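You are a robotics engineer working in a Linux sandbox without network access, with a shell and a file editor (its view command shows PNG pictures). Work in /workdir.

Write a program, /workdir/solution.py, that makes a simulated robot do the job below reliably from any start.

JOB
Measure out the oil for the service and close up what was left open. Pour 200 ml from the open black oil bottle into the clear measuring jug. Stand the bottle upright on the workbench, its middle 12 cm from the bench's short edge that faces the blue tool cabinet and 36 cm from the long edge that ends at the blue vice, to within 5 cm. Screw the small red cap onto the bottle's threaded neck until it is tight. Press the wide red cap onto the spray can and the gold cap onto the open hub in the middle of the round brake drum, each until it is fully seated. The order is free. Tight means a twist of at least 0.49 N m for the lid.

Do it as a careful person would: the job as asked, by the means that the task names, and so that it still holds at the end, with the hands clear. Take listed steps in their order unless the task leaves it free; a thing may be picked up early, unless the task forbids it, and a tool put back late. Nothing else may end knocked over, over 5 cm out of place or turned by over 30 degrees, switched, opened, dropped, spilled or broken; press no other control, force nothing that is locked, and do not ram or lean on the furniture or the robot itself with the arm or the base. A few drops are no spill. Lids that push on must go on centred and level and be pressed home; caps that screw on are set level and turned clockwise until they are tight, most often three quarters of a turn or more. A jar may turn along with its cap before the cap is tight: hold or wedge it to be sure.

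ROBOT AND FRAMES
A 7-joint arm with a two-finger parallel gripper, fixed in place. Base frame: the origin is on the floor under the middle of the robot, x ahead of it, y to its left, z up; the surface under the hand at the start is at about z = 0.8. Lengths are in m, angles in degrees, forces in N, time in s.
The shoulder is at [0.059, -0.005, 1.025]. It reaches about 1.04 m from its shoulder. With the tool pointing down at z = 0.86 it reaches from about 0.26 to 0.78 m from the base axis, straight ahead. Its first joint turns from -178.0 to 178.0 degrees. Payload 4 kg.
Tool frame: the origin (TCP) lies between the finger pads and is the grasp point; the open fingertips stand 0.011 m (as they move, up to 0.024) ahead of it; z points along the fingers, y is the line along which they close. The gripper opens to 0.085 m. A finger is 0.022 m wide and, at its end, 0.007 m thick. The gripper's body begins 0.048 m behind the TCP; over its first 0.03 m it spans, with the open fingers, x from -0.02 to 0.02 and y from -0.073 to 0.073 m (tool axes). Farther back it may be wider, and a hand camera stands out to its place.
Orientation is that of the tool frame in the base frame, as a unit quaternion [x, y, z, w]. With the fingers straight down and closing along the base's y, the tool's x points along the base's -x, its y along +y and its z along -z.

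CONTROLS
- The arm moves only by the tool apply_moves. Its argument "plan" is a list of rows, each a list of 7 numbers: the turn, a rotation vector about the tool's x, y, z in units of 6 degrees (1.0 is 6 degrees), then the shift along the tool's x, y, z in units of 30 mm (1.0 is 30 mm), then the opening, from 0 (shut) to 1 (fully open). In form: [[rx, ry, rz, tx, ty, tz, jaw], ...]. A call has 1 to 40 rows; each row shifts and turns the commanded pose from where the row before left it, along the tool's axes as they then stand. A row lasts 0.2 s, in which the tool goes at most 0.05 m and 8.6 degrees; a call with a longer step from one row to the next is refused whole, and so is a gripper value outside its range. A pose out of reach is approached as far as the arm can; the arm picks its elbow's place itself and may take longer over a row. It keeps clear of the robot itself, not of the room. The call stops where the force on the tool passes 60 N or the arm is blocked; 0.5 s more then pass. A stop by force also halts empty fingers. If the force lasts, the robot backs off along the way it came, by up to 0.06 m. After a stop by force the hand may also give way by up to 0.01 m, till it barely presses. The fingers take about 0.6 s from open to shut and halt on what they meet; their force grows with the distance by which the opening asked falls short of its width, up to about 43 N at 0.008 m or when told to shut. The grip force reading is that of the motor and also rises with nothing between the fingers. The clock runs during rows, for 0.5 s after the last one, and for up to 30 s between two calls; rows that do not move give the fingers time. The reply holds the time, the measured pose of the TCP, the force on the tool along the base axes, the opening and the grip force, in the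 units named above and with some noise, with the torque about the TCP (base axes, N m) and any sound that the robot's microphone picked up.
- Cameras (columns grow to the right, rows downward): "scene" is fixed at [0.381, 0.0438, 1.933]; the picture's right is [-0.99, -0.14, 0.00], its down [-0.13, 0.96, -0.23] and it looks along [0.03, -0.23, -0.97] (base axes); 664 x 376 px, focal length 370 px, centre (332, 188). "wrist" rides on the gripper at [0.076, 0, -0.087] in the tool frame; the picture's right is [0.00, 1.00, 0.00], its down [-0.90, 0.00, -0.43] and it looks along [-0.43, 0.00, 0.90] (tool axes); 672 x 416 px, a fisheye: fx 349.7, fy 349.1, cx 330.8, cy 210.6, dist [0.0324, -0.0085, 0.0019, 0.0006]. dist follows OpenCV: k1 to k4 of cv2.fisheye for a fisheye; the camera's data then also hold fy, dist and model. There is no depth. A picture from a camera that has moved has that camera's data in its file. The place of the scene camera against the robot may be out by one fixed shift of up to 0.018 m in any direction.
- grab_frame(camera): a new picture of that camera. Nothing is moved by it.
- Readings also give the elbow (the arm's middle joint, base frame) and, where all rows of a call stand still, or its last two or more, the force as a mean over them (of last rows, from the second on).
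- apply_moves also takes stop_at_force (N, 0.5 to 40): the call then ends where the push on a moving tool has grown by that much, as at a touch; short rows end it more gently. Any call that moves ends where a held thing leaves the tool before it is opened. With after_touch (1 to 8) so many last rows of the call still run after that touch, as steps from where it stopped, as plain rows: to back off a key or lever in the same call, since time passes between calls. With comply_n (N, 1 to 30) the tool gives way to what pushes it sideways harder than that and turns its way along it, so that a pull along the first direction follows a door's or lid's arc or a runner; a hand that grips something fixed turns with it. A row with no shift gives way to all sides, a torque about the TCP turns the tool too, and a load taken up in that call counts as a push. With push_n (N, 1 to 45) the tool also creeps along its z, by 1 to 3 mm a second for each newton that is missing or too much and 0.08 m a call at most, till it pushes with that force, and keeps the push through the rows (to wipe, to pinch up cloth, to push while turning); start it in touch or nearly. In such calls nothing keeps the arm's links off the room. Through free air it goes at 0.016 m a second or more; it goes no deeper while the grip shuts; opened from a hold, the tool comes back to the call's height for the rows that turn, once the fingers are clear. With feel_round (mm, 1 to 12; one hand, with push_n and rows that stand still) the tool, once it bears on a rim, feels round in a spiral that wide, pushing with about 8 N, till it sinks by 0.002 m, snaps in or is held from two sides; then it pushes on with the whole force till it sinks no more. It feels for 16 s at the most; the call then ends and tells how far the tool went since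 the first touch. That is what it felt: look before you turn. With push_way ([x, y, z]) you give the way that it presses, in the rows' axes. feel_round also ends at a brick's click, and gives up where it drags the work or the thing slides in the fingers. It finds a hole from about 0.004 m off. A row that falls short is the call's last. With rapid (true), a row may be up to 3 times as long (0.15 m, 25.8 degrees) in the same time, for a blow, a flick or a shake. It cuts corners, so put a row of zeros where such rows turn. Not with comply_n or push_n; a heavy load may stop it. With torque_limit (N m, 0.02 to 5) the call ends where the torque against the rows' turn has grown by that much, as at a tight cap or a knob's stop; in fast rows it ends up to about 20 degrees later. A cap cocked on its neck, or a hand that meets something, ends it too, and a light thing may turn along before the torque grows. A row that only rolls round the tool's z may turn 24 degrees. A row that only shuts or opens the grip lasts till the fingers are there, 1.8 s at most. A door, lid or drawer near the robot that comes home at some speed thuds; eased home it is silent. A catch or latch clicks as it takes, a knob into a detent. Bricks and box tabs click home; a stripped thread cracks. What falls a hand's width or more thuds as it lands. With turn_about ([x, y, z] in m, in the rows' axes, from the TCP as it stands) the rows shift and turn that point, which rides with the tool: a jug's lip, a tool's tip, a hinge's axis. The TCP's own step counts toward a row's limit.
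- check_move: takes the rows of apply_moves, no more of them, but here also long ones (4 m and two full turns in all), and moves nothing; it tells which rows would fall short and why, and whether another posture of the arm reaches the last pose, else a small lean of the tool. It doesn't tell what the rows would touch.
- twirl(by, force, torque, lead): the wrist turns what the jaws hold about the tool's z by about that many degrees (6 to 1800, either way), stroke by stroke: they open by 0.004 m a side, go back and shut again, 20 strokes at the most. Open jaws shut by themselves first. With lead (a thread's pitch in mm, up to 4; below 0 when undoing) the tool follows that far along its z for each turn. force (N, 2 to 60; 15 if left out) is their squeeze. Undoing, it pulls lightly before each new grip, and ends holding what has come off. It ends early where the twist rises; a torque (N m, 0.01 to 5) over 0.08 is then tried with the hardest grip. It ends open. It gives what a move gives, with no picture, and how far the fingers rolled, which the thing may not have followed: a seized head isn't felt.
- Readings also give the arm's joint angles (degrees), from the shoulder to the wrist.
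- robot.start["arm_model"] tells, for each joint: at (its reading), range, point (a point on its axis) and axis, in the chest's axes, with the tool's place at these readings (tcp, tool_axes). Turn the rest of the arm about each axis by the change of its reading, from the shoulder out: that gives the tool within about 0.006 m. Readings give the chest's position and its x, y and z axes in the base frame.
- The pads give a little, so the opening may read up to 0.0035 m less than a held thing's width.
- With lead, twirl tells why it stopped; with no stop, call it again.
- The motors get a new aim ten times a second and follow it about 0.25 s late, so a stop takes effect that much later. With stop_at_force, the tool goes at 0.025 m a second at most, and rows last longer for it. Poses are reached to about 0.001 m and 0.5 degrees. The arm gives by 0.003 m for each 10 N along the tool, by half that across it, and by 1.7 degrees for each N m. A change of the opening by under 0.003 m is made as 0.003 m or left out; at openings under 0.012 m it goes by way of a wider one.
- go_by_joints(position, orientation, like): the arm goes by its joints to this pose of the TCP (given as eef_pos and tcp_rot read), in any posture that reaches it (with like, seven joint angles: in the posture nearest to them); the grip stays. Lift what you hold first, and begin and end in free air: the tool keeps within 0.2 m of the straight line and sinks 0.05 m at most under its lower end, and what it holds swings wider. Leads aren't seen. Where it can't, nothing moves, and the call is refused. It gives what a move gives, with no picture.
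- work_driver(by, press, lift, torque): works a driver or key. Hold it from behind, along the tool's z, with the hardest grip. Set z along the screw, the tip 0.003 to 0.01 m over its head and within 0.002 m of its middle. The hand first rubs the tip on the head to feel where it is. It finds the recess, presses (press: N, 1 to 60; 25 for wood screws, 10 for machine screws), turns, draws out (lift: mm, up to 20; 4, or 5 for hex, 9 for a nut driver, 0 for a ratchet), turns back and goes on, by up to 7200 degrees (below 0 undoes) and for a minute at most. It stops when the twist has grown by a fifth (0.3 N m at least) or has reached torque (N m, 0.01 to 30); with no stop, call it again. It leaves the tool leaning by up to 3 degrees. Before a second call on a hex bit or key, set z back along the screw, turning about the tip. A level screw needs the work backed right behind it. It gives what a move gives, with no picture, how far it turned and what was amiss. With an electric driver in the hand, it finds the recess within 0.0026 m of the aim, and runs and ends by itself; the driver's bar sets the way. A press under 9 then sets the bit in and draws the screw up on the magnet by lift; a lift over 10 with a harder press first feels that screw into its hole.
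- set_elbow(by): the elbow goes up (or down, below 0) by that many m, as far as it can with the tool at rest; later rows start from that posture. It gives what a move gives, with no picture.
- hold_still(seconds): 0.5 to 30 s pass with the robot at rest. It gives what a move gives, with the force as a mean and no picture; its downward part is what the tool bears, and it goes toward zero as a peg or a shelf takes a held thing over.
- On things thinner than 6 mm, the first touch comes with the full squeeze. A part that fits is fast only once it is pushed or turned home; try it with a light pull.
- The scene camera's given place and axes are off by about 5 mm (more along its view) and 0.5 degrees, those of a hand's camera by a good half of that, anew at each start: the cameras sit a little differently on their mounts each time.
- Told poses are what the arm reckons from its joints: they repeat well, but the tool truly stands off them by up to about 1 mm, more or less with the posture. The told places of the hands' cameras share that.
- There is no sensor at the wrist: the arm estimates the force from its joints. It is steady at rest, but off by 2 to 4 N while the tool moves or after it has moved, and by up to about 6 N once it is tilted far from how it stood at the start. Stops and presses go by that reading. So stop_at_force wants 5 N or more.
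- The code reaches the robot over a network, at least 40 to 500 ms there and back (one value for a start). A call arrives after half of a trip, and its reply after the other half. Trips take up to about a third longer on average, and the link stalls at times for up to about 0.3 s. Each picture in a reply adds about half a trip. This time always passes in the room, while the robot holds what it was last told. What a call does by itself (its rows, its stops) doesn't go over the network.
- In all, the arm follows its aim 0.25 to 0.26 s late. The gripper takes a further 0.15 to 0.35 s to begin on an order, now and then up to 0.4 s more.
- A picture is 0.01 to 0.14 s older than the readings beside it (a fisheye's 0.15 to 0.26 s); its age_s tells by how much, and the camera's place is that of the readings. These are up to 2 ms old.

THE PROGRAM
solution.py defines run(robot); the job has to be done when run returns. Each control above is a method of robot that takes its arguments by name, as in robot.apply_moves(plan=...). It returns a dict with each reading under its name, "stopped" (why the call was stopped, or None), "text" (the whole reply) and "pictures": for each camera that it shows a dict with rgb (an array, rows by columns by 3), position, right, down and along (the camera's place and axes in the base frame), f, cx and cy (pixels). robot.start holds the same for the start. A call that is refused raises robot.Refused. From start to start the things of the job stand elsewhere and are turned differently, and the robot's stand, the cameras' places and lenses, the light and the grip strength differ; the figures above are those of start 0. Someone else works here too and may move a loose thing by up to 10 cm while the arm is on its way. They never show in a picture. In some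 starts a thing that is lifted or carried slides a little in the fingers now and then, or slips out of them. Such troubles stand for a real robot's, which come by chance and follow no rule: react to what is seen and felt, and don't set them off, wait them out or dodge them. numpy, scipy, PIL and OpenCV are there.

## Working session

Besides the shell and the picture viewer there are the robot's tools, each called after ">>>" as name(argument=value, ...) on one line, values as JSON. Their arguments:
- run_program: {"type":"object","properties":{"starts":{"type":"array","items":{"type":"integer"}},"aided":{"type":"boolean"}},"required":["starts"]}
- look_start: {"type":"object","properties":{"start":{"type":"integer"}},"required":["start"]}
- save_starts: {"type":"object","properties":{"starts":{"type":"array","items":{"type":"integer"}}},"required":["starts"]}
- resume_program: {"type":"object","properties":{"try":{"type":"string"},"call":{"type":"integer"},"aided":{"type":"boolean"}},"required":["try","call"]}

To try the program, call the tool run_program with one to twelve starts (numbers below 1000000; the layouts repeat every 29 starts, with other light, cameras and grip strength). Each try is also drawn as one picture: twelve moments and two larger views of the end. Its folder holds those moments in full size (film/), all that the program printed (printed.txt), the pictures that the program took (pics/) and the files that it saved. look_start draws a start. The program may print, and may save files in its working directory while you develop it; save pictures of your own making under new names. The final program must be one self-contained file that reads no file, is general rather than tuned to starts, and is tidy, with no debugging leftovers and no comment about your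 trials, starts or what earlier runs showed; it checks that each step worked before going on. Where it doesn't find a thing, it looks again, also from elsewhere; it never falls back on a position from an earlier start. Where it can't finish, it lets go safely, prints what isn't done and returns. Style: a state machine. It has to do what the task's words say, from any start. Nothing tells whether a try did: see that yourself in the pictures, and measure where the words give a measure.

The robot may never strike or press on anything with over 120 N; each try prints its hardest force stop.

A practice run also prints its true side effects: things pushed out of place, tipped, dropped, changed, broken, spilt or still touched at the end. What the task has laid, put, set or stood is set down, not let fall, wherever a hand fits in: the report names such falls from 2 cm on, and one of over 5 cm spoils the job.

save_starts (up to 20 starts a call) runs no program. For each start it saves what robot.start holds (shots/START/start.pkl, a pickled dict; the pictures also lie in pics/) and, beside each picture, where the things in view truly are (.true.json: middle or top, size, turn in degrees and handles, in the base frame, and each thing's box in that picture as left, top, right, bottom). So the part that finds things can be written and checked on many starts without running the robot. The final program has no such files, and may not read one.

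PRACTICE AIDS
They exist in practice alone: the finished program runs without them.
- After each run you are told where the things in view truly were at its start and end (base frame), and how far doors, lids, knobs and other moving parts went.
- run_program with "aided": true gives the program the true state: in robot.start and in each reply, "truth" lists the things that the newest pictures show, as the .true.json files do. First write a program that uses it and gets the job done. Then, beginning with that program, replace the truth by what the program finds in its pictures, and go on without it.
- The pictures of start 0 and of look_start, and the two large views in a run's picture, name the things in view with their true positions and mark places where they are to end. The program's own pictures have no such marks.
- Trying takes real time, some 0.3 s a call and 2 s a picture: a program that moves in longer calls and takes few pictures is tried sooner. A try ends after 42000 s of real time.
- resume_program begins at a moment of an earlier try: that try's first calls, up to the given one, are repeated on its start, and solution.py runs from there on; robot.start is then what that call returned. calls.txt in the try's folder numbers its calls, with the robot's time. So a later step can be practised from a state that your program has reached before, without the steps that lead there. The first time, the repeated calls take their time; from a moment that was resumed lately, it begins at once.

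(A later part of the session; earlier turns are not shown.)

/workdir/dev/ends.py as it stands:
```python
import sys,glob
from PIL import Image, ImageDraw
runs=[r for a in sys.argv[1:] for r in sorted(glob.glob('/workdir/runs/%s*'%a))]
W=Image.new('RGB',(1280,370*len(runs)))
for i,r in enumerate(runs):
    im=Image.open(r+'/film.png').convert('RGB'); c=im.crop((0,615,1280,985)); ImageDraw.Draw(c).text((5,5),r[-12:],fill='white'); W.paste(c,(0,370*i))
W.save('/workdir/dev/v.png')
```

View /workdir/dev/v.png

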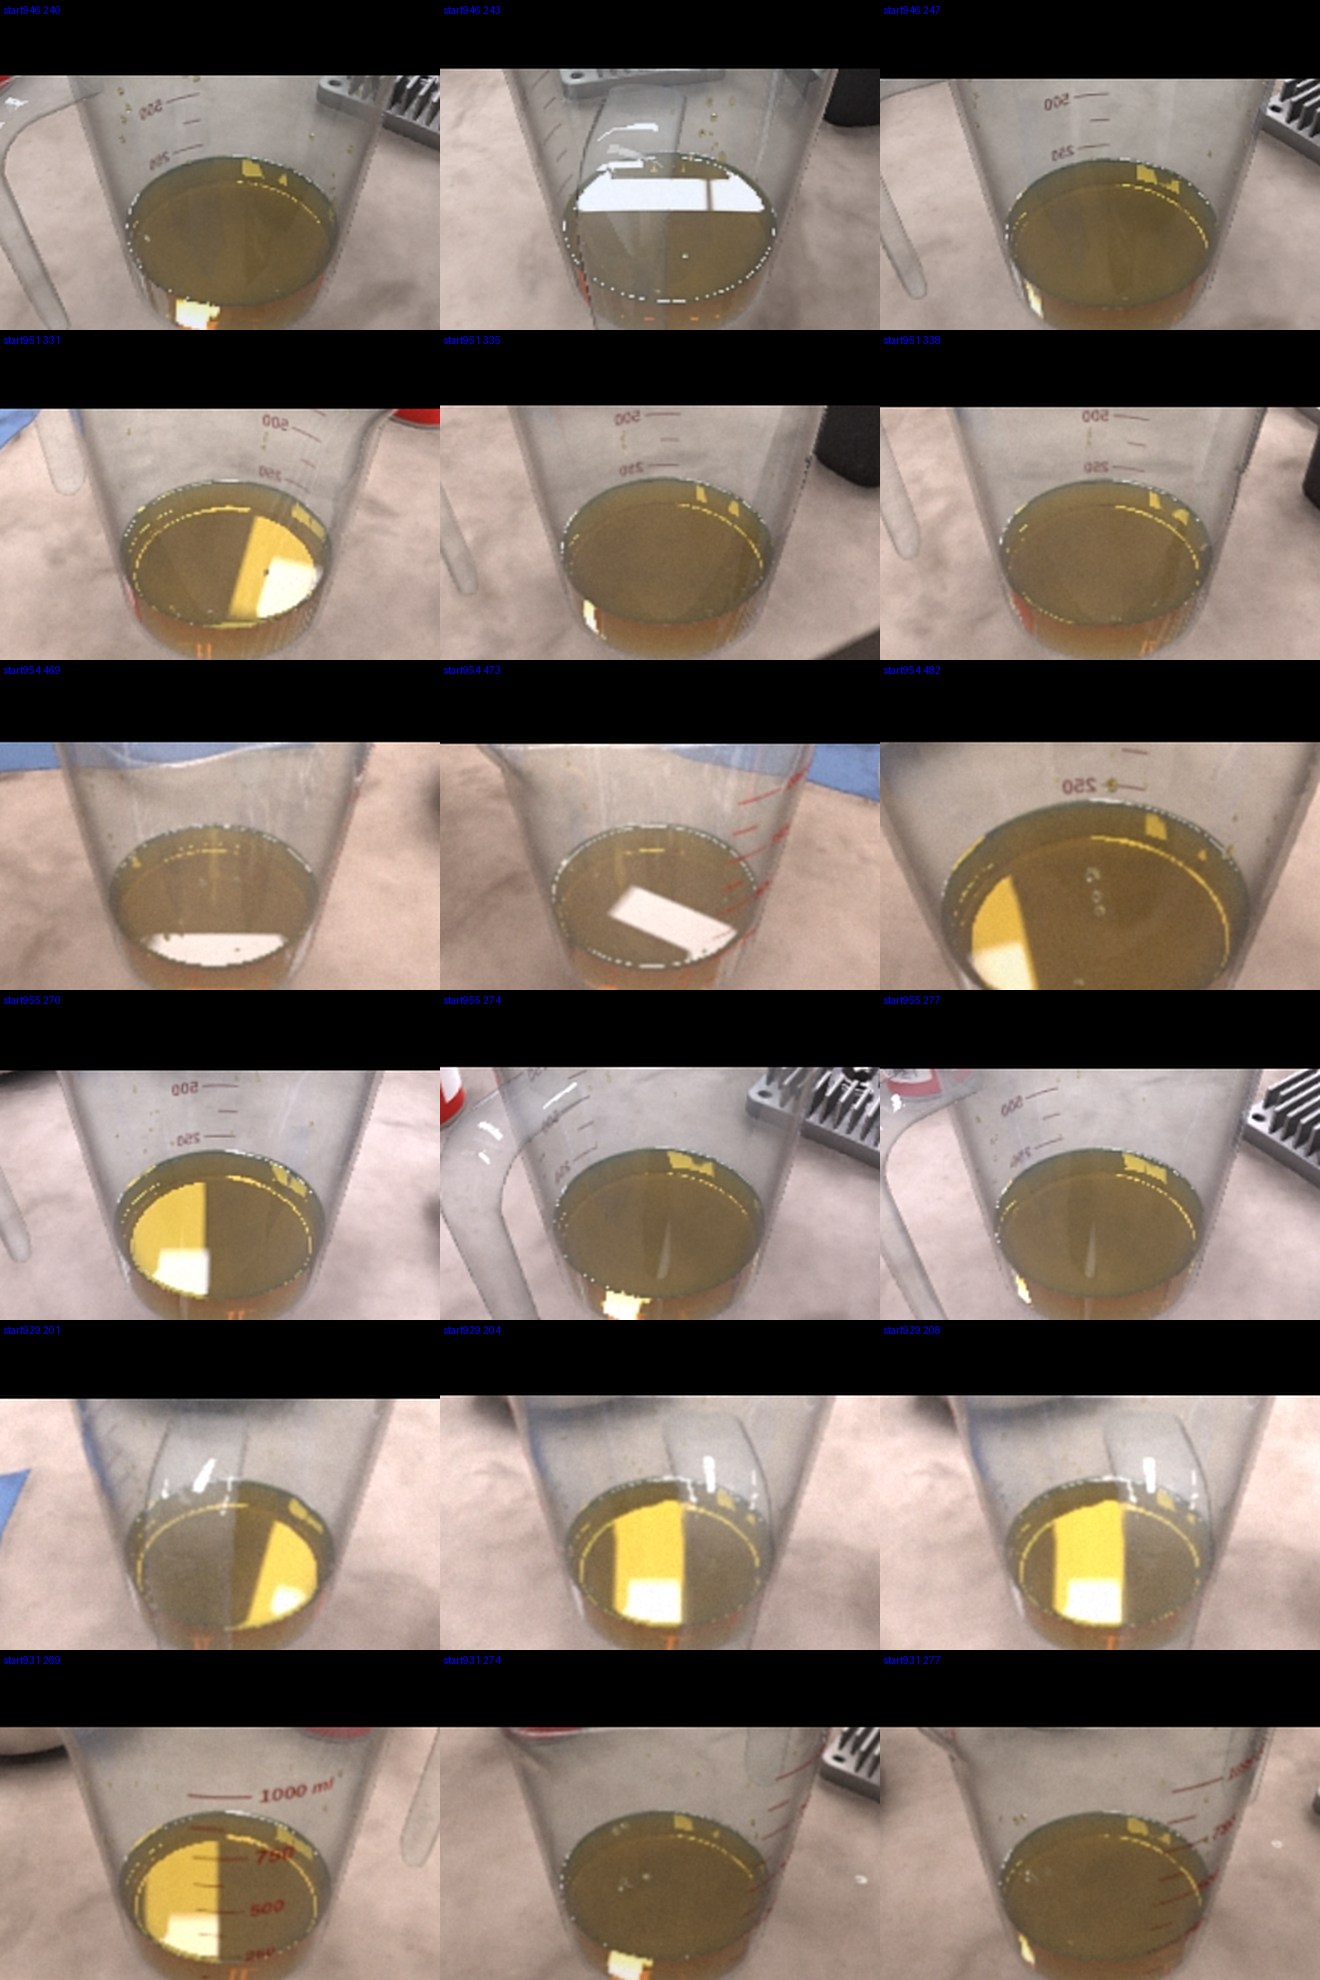

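>>> run_program(starts=[957,959,964,967,977,982], aided=false)

```text
start 957: the program ran to its end; ended at 590 s after 335 calls; force stops 0; side effects: none; picture: runs/070_start957/film.png
truly, at the start (base frame, m): motor oil bottle middle [0.397, 0.014, 0.911], turned 45.0 degrees; measuring jug middle [0.591, -0.133, 0.872], turned -31.0 degrees; workbench top top [0.552, -0.226, 0.8], turned 135.0 degrees; penetrating oil can middle [0.61, -0.374, 0.881], turned 79.0 degrees; brake drum middle [0.433, -0.663, 0.834], turned 7.0 degrees; spark plug middle [0.361, -0.332, 0.843], turned 149.0 degrees; mower cylinder head middle [0.361, -0.332, 0.818], turned 149.0 degrees
truly, at the end (base frame, m): motor oil bottle middle [0.287, -0.221, 0.911], turned 7.0 degrees; measuring jug middle [0.591, -0.133, 0.872], turned -31.0 degrees; workbench top top [0.552, -0.226, 0.8], turned 135.0 degrees; penetrating oil can middle [0.609, -0.372, 0.881], turned 79.0 degrees; brake drum middle [0.433, -0.663, 0.834], turned 7.0 degrees; lid middle [0.287, -0.221, 1.016], turned -87.0 degrees; vice jaw middle [0.028, -0.311, 0.87], slid to 0.0 (shut 0.0, open 0.08); spark plug middle [0.361, -0.332, 0.843], turned 149.0 degrees; mower cylinder head middle [0.361, -0.332, 0.818], turned 149.0 degrees; vice screw bar middle [-0.025, -0.258, 0.846], turned to 0.0 degrees (shut 0.0, open 200.0)
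truly, parts that move: vice jaw slides from 0 (shut) to 80 (open) mm: -0 at the start, -0 to -0 on the way, 0 at the end; first side latch turns from 0 (shut) to 80 (open) degrees: 55 at the start, 55 to 55 on the way, 55 at the end; vice screw bar turns from 0 (shut) to 200 (open) degrees: -0 at the start, -0 to -0 on the way, 0 at the end; second front latch turns from 0 (shut) to 80 (open) degrees: 55 at the start, 55 to 55 on the way, 55 at the end
The jug holds 186 ml, as seen.
The jug holds 194 ml, as seen.

start 959: the program ran to its end; ended at 461 s after 266 calls; force stops 0; side effects: none; picture: runs/070_start959/film.png
truly, at the start (base frame, m): motor oil bottle middle [0.395, -0.037, 0.911], turned 42.0 degrees; measuring jug middle [0.611, 0.045, 0.872], turned -62.0 degrees; workbench top top [0.693, -0.156, 0.8], turned 135.0 degrees; penetrating oil can middle [0.785, -0.091, 0.881], turned 143.0 degrees; brake drum middle [0.59, -0.559, 0.834], turned 124.0 degrees; vice jaw middle [0.169, -0.24, 0.87], slid to -0.0 (shut 0.0, open 0.08); vice screw bar middle [0.117, -0.187, 0.846], turned to -0.0 degrees (shut 0.0, open 200.0); lid middle [0.382, -0.297, 0.811], turned 135.0 degrees; grease cap middle [0.368, -0.453, 0.815], turned 135.0 degrees
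truly, at the end (base frame, m): motor oil bottle middle [0.422, -0.153, 0.911], turned 29.0 degrees; measuring jug middle [0.611, 0.045, 0.872], turned -62.0 degrees; workbench top top [0.693, -0.156, 0.8], turned 135.0 degrees; penetrating oil can middle [0.785, -0.091, 0.881], turned 143.0 degrees; brake drum middle [0.59, -0.559, 0.834], turned 124.0 degrees; lid middle [0.422, -0.153, 1.016], turned 95.0 degrees; vice jaw middle [0.169, -0.24, 0.87], slid to 0.0 (shut 0.0, open 0.08); vice screw bar middle [0.117, -0.187, 0.846], turned to 0.0 degrees (shut 0.0, open 200.0); spark plug middle [0.502, -0.262, 0.843], turned 149.0 degrees; mower cylinder head middle [0.502, -0.262, 0.818], turned 149.0 degrees
truly, parts that move: vice jaw slides from 0 (shut) to 80 (open) mm: -0 at the start, -0 to -0 on the way, 0 at the end; vice screw bar turns from 0 (shut) to 200 (open) degrees: -0 at the start, -0 to -0 on the way, 0 at the end; first side latch turns from 0 (shut) to 80 (open) degrees: 55 at the start, 55 to 55 on the way, 55 at the end; second front latch turns from 0 (shut) to 80 (open) degrees: 55 at the start, 55 to 55 on the way, 55 at the end
The jug holds 210 ml, as seen.

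start 964: the program ran to its end; ended at 546 s after 283 calls; force stops 0; side effects: none; picture: runs/070_start964/film.png
truly, at the start (base frame, m): motor oil bottle middle [0.307, 0.288, 0.911], turned -94.0 degrees; measuring jug middle [0.585, 0.35, 0.872], turned 122.0 degrees; workbench top top [0.6, 0.28, 0.8], turned -180.0 degrees; penetrating oil can middle [0.788, 0.256, 0.881], turned 109.0 degrees; brake drum middle [0.801, -0.109, 0.834], turned 132.0 degrees; vice jaw middle [0.29, -0.15, 0.87], slid to -0.0 (shut 0.0, open 0.08); vice screw bar middle [0.215, -0.15, 0.846], turned to -0.0 degrees (shut 0.0, open 200.0); grease cap middle [0.58, -0.16, 0.815], turned -180.0 degrees; lid middle [0.48, -0.04, 0.811], turned -180.0 degrees
truly, at the end (base frame, m): motor oil bottle middle [0.41, 0.104, 0.911], turned 110.0 degrees; measuring jug middle [0.585, 0.35, 0.872], turned 122.0 degrees; workbench top top [0.6, 0.28, 0.8], turned -180.0 degrees; penetrating oil can middle [0.787, 0.257, 0.881], turned 109.0 degrees; brake drum middle [0.801, -0.109, 0.834], turned 132.0 degrees; lid middle [0.41, 0.104, 1.016], turned 146.0 degrees; vice jaw middle [0.29, -0.15, 0.87], slid to 0.0 (shut 0.0, open 0.08); vice screw bar middle [0.215, -0.15, 0.846], turned to 0.0 degrees (shut 0.0, open 200.0); spark plug middle [0.54, 0.07, 0.843], turned -166.0 degrees; mower cylinder head middle [0.54, 0.07, 0.818], turned -166.0 degrees
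truly, parts that move: vice jaw slides from 0 (shut) to 80 (open) mm: -0 at the start, -0 to -0 on the way, 0 at the end; vice screw bar turns from 0 (shut) to 200 (open) degrees: -0 at the start, -0 to -0 on the way, 0 at the end; first side latch turns from 0 (shut) to 80 (open) degrees: 55 at the start, 55 to 55 on the way, 55 at the end
The jug holds 198 ml, as seen.

start 967: the program ran to its end; ended at 651 s after 341 calls; force stops 0; side effects: none; picture: runs/070_start967/film.png
truly, at the start (base frame, m): motor oil bottle middle [0.53, -0.061, 0.911], turned -132.0 degrees; measuring jug middle [0.569, -0.258, 0.872], turned 135.0 degrees; workbench top top [0.622, -0.297, 0.8], turned 135.0 degrees; penetrating oil can middle [0.661, -0.373, 0.881], turned 111.0 degrees; brake drum middle [0.482, -0.654, 0.834], turned -135.0 degrees; spark plug middle [0.431, -0.403, 0.843], turned 149.0 degrees
truly, at the end (base frame, m): motor oil bottle middle [0.357, -0.283, 0.911], turned 29.0 degrees; measuring jug middle [0.569, -0.258, 0.872], turned 135.0 degrees; workbench top top [0.622, -0.297, 0.8], turned 135.0 degrees; penetrating oil can middle [0.661, -0.373, 0.881], turned 111.0 degrees; brake drum middle [0.482, -0.654, 0.834], turned -135.0 degrees; lid middle [0.357, -0.283, 1.016], turned -73.0 degrees; vice jaw middle [0.099, -0.382, 0.87], slid to 0.0 (shut 0.0, open 0.08); vice screw bar middle [0.046, -0.329, 0.846], turned to 0.0 degrees (shut 0.0, open 200.0); spark plug middle [0.431, -0.403, 0.843], turned 149.0 degrees; mower cylinder head middle [0.431, -0.403, 0.818], turned 149.0 degrees
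truly, parts that move: vice jaw slides from 0 (shut) to 80 (open) mm: -0 at the start, -0 to -0 on the way, 0 at the end; vice screw bar turns from 0 (shut) to 200 (open) degrees: -0 at the start, -0 to -0 on the way, 0 at the end; first side latch turns from 0 (shut) to 80 (open) degrees: 55 at the start, 55 to 55 on the way, 55 at the end
The jug holds 174 ml, as seen.
The jug holds 202 ml, as seen.

start 977: the program ran to its end; ended at 532 s after 295 calls; force stops 0; side effects: none; picture: runs/070_start977/film.png
truly, at the start (base frame, m): motor oil bottle middle [0.367, 0.706, 0.911], turned -179.0 degrees; measuring jug middle [0.482, 0.593, 0.872], turned 0.0 degrees; workbench top top [0.55, 0.63, 0.8], turned 180.0 degrees; penetrating oil can middle [0.637, 0.604, 0.881], turned 17.0 degrees; brake drum middle [0.714, 0.242, 0.834], turned -113.0 degrees; vice jaw middle [0.24, 0.2, 0.87], slid to -0.0 (shut 0.0, open 0.08); vice screw bar middle [0.165, 0.2, 0.846], turned to -0.0 degrees (shut 0.0, open 200.0); lid middle [0.43, 0.31, 0.811], turned 180.0 degrees
truly, at the end (base frame, m): motor oil bottle middle [0.366, 0.456, 0.911], turned -102.0 degrees; measuring jug middle [0.482, 0.593, 0.872], turned 0.0 degrees; workbench top top [0.55, 0.63, 0.8], turned 180.0 degrees; penetrating oil can middle [0.634, 0.603, 0.881], turned 17.0 degrees; brake drum middle [0.714, 0.242, 0.834], turned -113.0 degrees; lid middle [0.366, 0.456, 1.016], turned 169.0 degrees; vice jaw middle [0.24, 0.2, 0.87], slid to 0.0 (shut 0.0, open 0.08); vice screw bar middle [0.165, 0.2, 0.846], turned to 0.0 degrees (shut 0.0, open 200.0); spark plug middle [0.49, 0.42, 0.843], turned -166.0 degrees; mower cylinder head middle [0.49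, 0.42, 0.818], turned -166.0 degrees
truly, parts that move: vice jaw slides from 0 (shut) to 80 (open) mm: -0 at the start, -0 to -0 on the way, 0 at the end; vice screw bar turns from 0 (shut) to 200 (open) degrees: -0 at the start, -0 to -0 on the way, 0 at the end; first side latch turns from 0 (shut) to 80 (open) degrees: 55 at the start, 55 to 55 on the way, 55 at the end
take_bottle: no way found to set the bottle aside
The jug holds 211 ml, as seen.

start 982: the program ran to its end; ended at 509 s after 262 calls; force stops 0; side effects: none; picture: runs/070_start982/film.png
truly, at the start (base frame, m): motor oil bottle middle [0.589, -0.389, 0.911], turned 3.0 degrees; measuring jug middle [0.571, -0.516, 0.872], turned 9.0 degrees; workbench top top [0.53, -0.65, 0.8], turned 90.0 degrees; penetrating oil can middle [0.467, -0.731, 0.881], turned 91.0 degrees; brake drum middle [0.145, -0.824, 0.834], turned 1.0 degrees
truly, at the end (base frame, m): motor oil bottle middle [0.342, -0.462, 0.911], turned -12.0 degrees; measuring jug middle [0.571, -0.516, 0.872], turned 9.0 degrees; workbench top top [0.53, -0.65, 0.8], turned 90.0 degrees; penetrating oil can middle [0.467, -0.731, 0.881], turned 91.0 degrees; brake drum middle [0.145, -0.824, 0.834], turned 1.0 degrees; lid middle [0.342, -0.462, 1.016], turned -83.0 degrees; vice jaw middle [0.1, -0.34, 0.87], slid to 0.0 (shut 0.0, open 0.08); vice screw bar middle [0.1, -0.265, 0.846], turned to 0.0 degrees (shut 0.0, open 200.0); spark plug middle [0.32, -0.59, 0.843], turned 104.0 degrees; mower cylinder head middle [0.32, -0.59, 0.818], turned 104.0 degrees
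truly, parts that move: vice jaw slides from 0 (shut) to 80 (open) mm: -0 at the start, -0 to -0 on the way, 0 at the end; vice screw bar turns from 0 (shut) to 200 (open) degrees: -0 at the start, -0 to -0 on the way, 0 at the end; first side latch turns from 0 (shut) to 80 (open) degrees: 55 at the start, 55 to 55 on the way, 55 at the end; second front latch turns from 0 (shut) to 80 (open) degrees: 55 at the start, 55 to 55 on the way, 55 at the end
The jug holds 195 ml, as seen.
```

```bash
cd /workdir/dev; cmp ../solution.py ../runs/070_start957/solution.py && cmp ../solution.py ../runs/069_start946/solution.py && echo "same file as tried"; python3 ends.py 070_; python3 - <<'E'
import numpy as np
for n,top,yaw,b in [(957,(.552,-.226),135,(.287,-.221)),(959,(.693,-.156),135,(.422,-.153)),(964,(.6,.28),180,(.41,.104)),(967,(.622,-.297),135,(.357,-.283)),(977,(.55,.63),180,(.366,.456)),(982,(.53,-.65),90,(.342,-.462))]:
    a=np.radians(yaw); R=np.array([[np.cos(a),-np.sin(a)],[np.sin(a),np.cos(a)]]); print(n,'%.1f cm'%(100*np.linalg.norm(np.array(top)+R@[.2,.18]-b)))
E
cat ../runs/069_*/printed.txt ../runs/070_*/printed.txt | grep -v "jug holds"; grep -n "open(\|pickle\|truth\|import " ../solution.py; grep -n "#" ../solution.py | grep -iv "^[0-9]*:# ---" | cut -c1-150
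```

```text
same file as tried
957 1.0 cm
959 1.1 cm
964 1.1 cm
967 0.4 cm
977 1.7 cm
982 1.4 cm
take_cap: a move fell short: stopped in row 4: the held thing left the tool; the commanded pose is now the measured one
find_jug: the bottle has slid in the fingers
fetch_cap: a move fell short: stopped in row 4: the held thing left the tool; the commanded pose is now the measured one
take_bottle: no way found to set the bottle aside
7:from collections import Counter, namedtuple
8:from copy import copy
9:from itertools import product
11:import cv2
12:import numpy as np
13:from scipy import ndimage, optimize
14:from scipy.spatial.transform import Rotation
117:# The hand as balls (x, y, z, radius) in the tool frame. A load's balls also have their kilograms.
125:# The post on the robot's stand, and the head that it carries.
128:# The arm's kilograms, lumped at elbow, wrist and TCP, and the kg m that the shoulder holds up.
273:    # Planning
377:    # Moving
764:# The bottle as it shows from close by, when it is held from one end.
772:# The rim of each cap's top, which shows from close by.
956:# The heights of the jug's floor and of where the oil's band seems to begin, and how the jug widens upward.
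989:# What takes up room around each thing's foot: (x, y of one end, x, y of the other, radius, height).
1003:# What a cap goes on, the height of that seat's top and of the cap's foot when it is on, the push that sets it, and
1004:# how far short of home it may stop unpressed. A cap that stops higher stands cocked, or on the seat's rim.
1011:# The camera's places for a survey: distance from the base axis, azimuth from the bench's middle, height, lean.
1331:# The millilitres that the bottle keeps at each tilt, with a broad side down.
1395:# How a thing is held: its width as the jaws read it, the opening asked, the fingers' height over its foot.
1400:# Where the hand can't stand a cap upright: the tilts and the heights over the bench at which it may be left instead,
1401:# best first. The red caps then lie on their sides; the gold one, which can't, topples onto its foot.
1403:# Each thing that is carried, as balls about its foot.
1410:# Where a cap is tried, about the place at which its seat was seen.
1413:# How far the spray can may be set aside without having to go back.
1427:# The failures after which a duty is given up. Those with an empty hand count twice, as they tend to recur.
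1521:    # States: the course of the job
1571:    # States: the caps
1766:    # States: the bottle and the oil
1874:    # Places and ways
1915:    # Steps that the states share
```

View /workdir/dev/v.png

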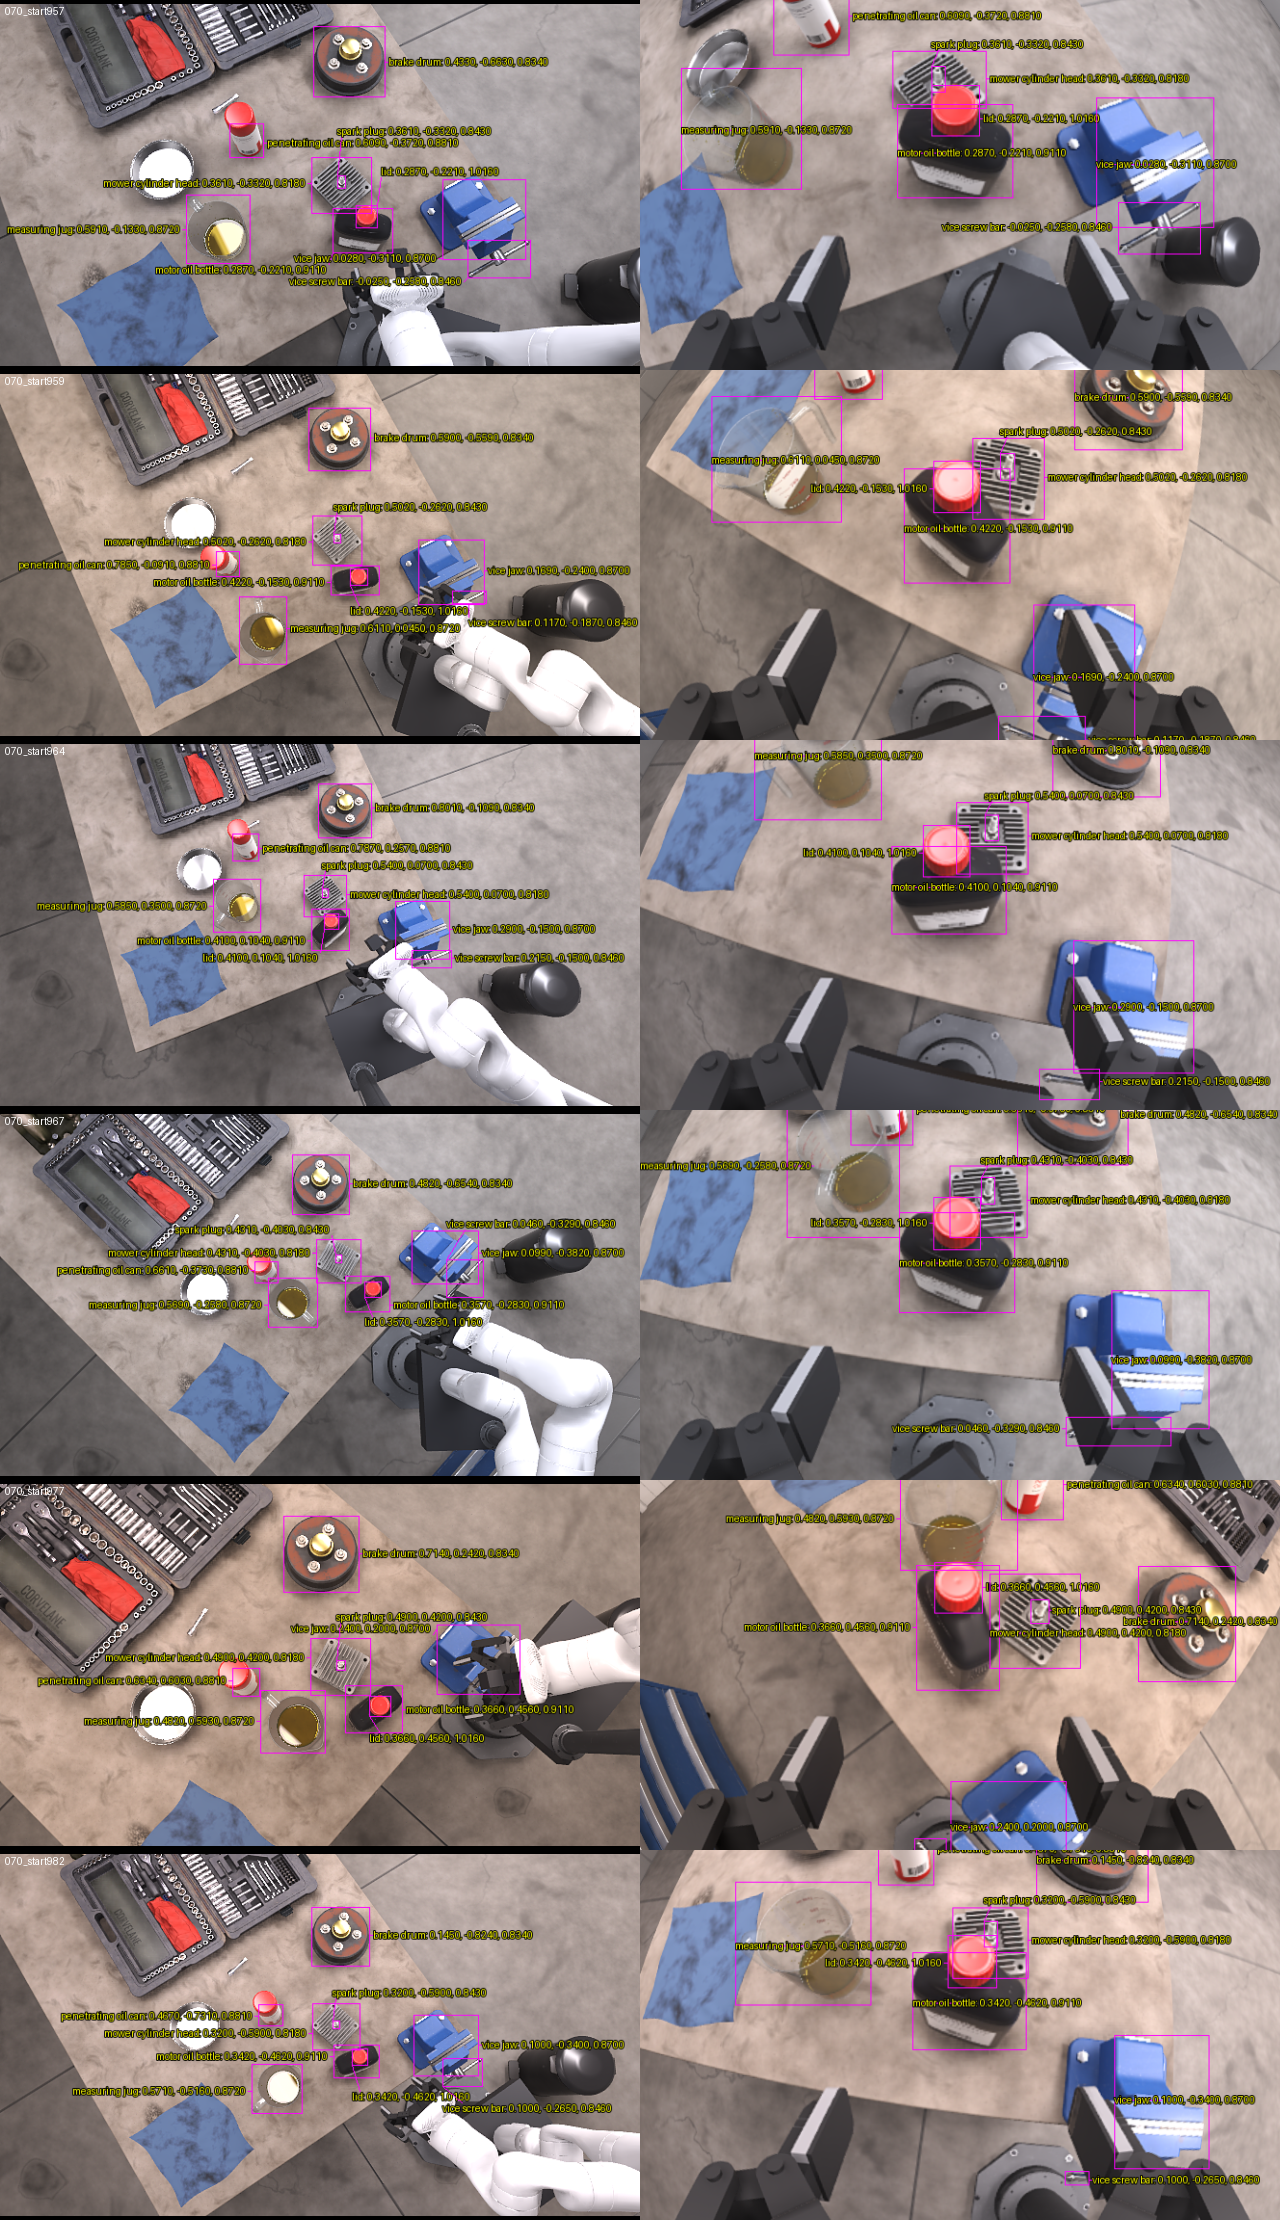

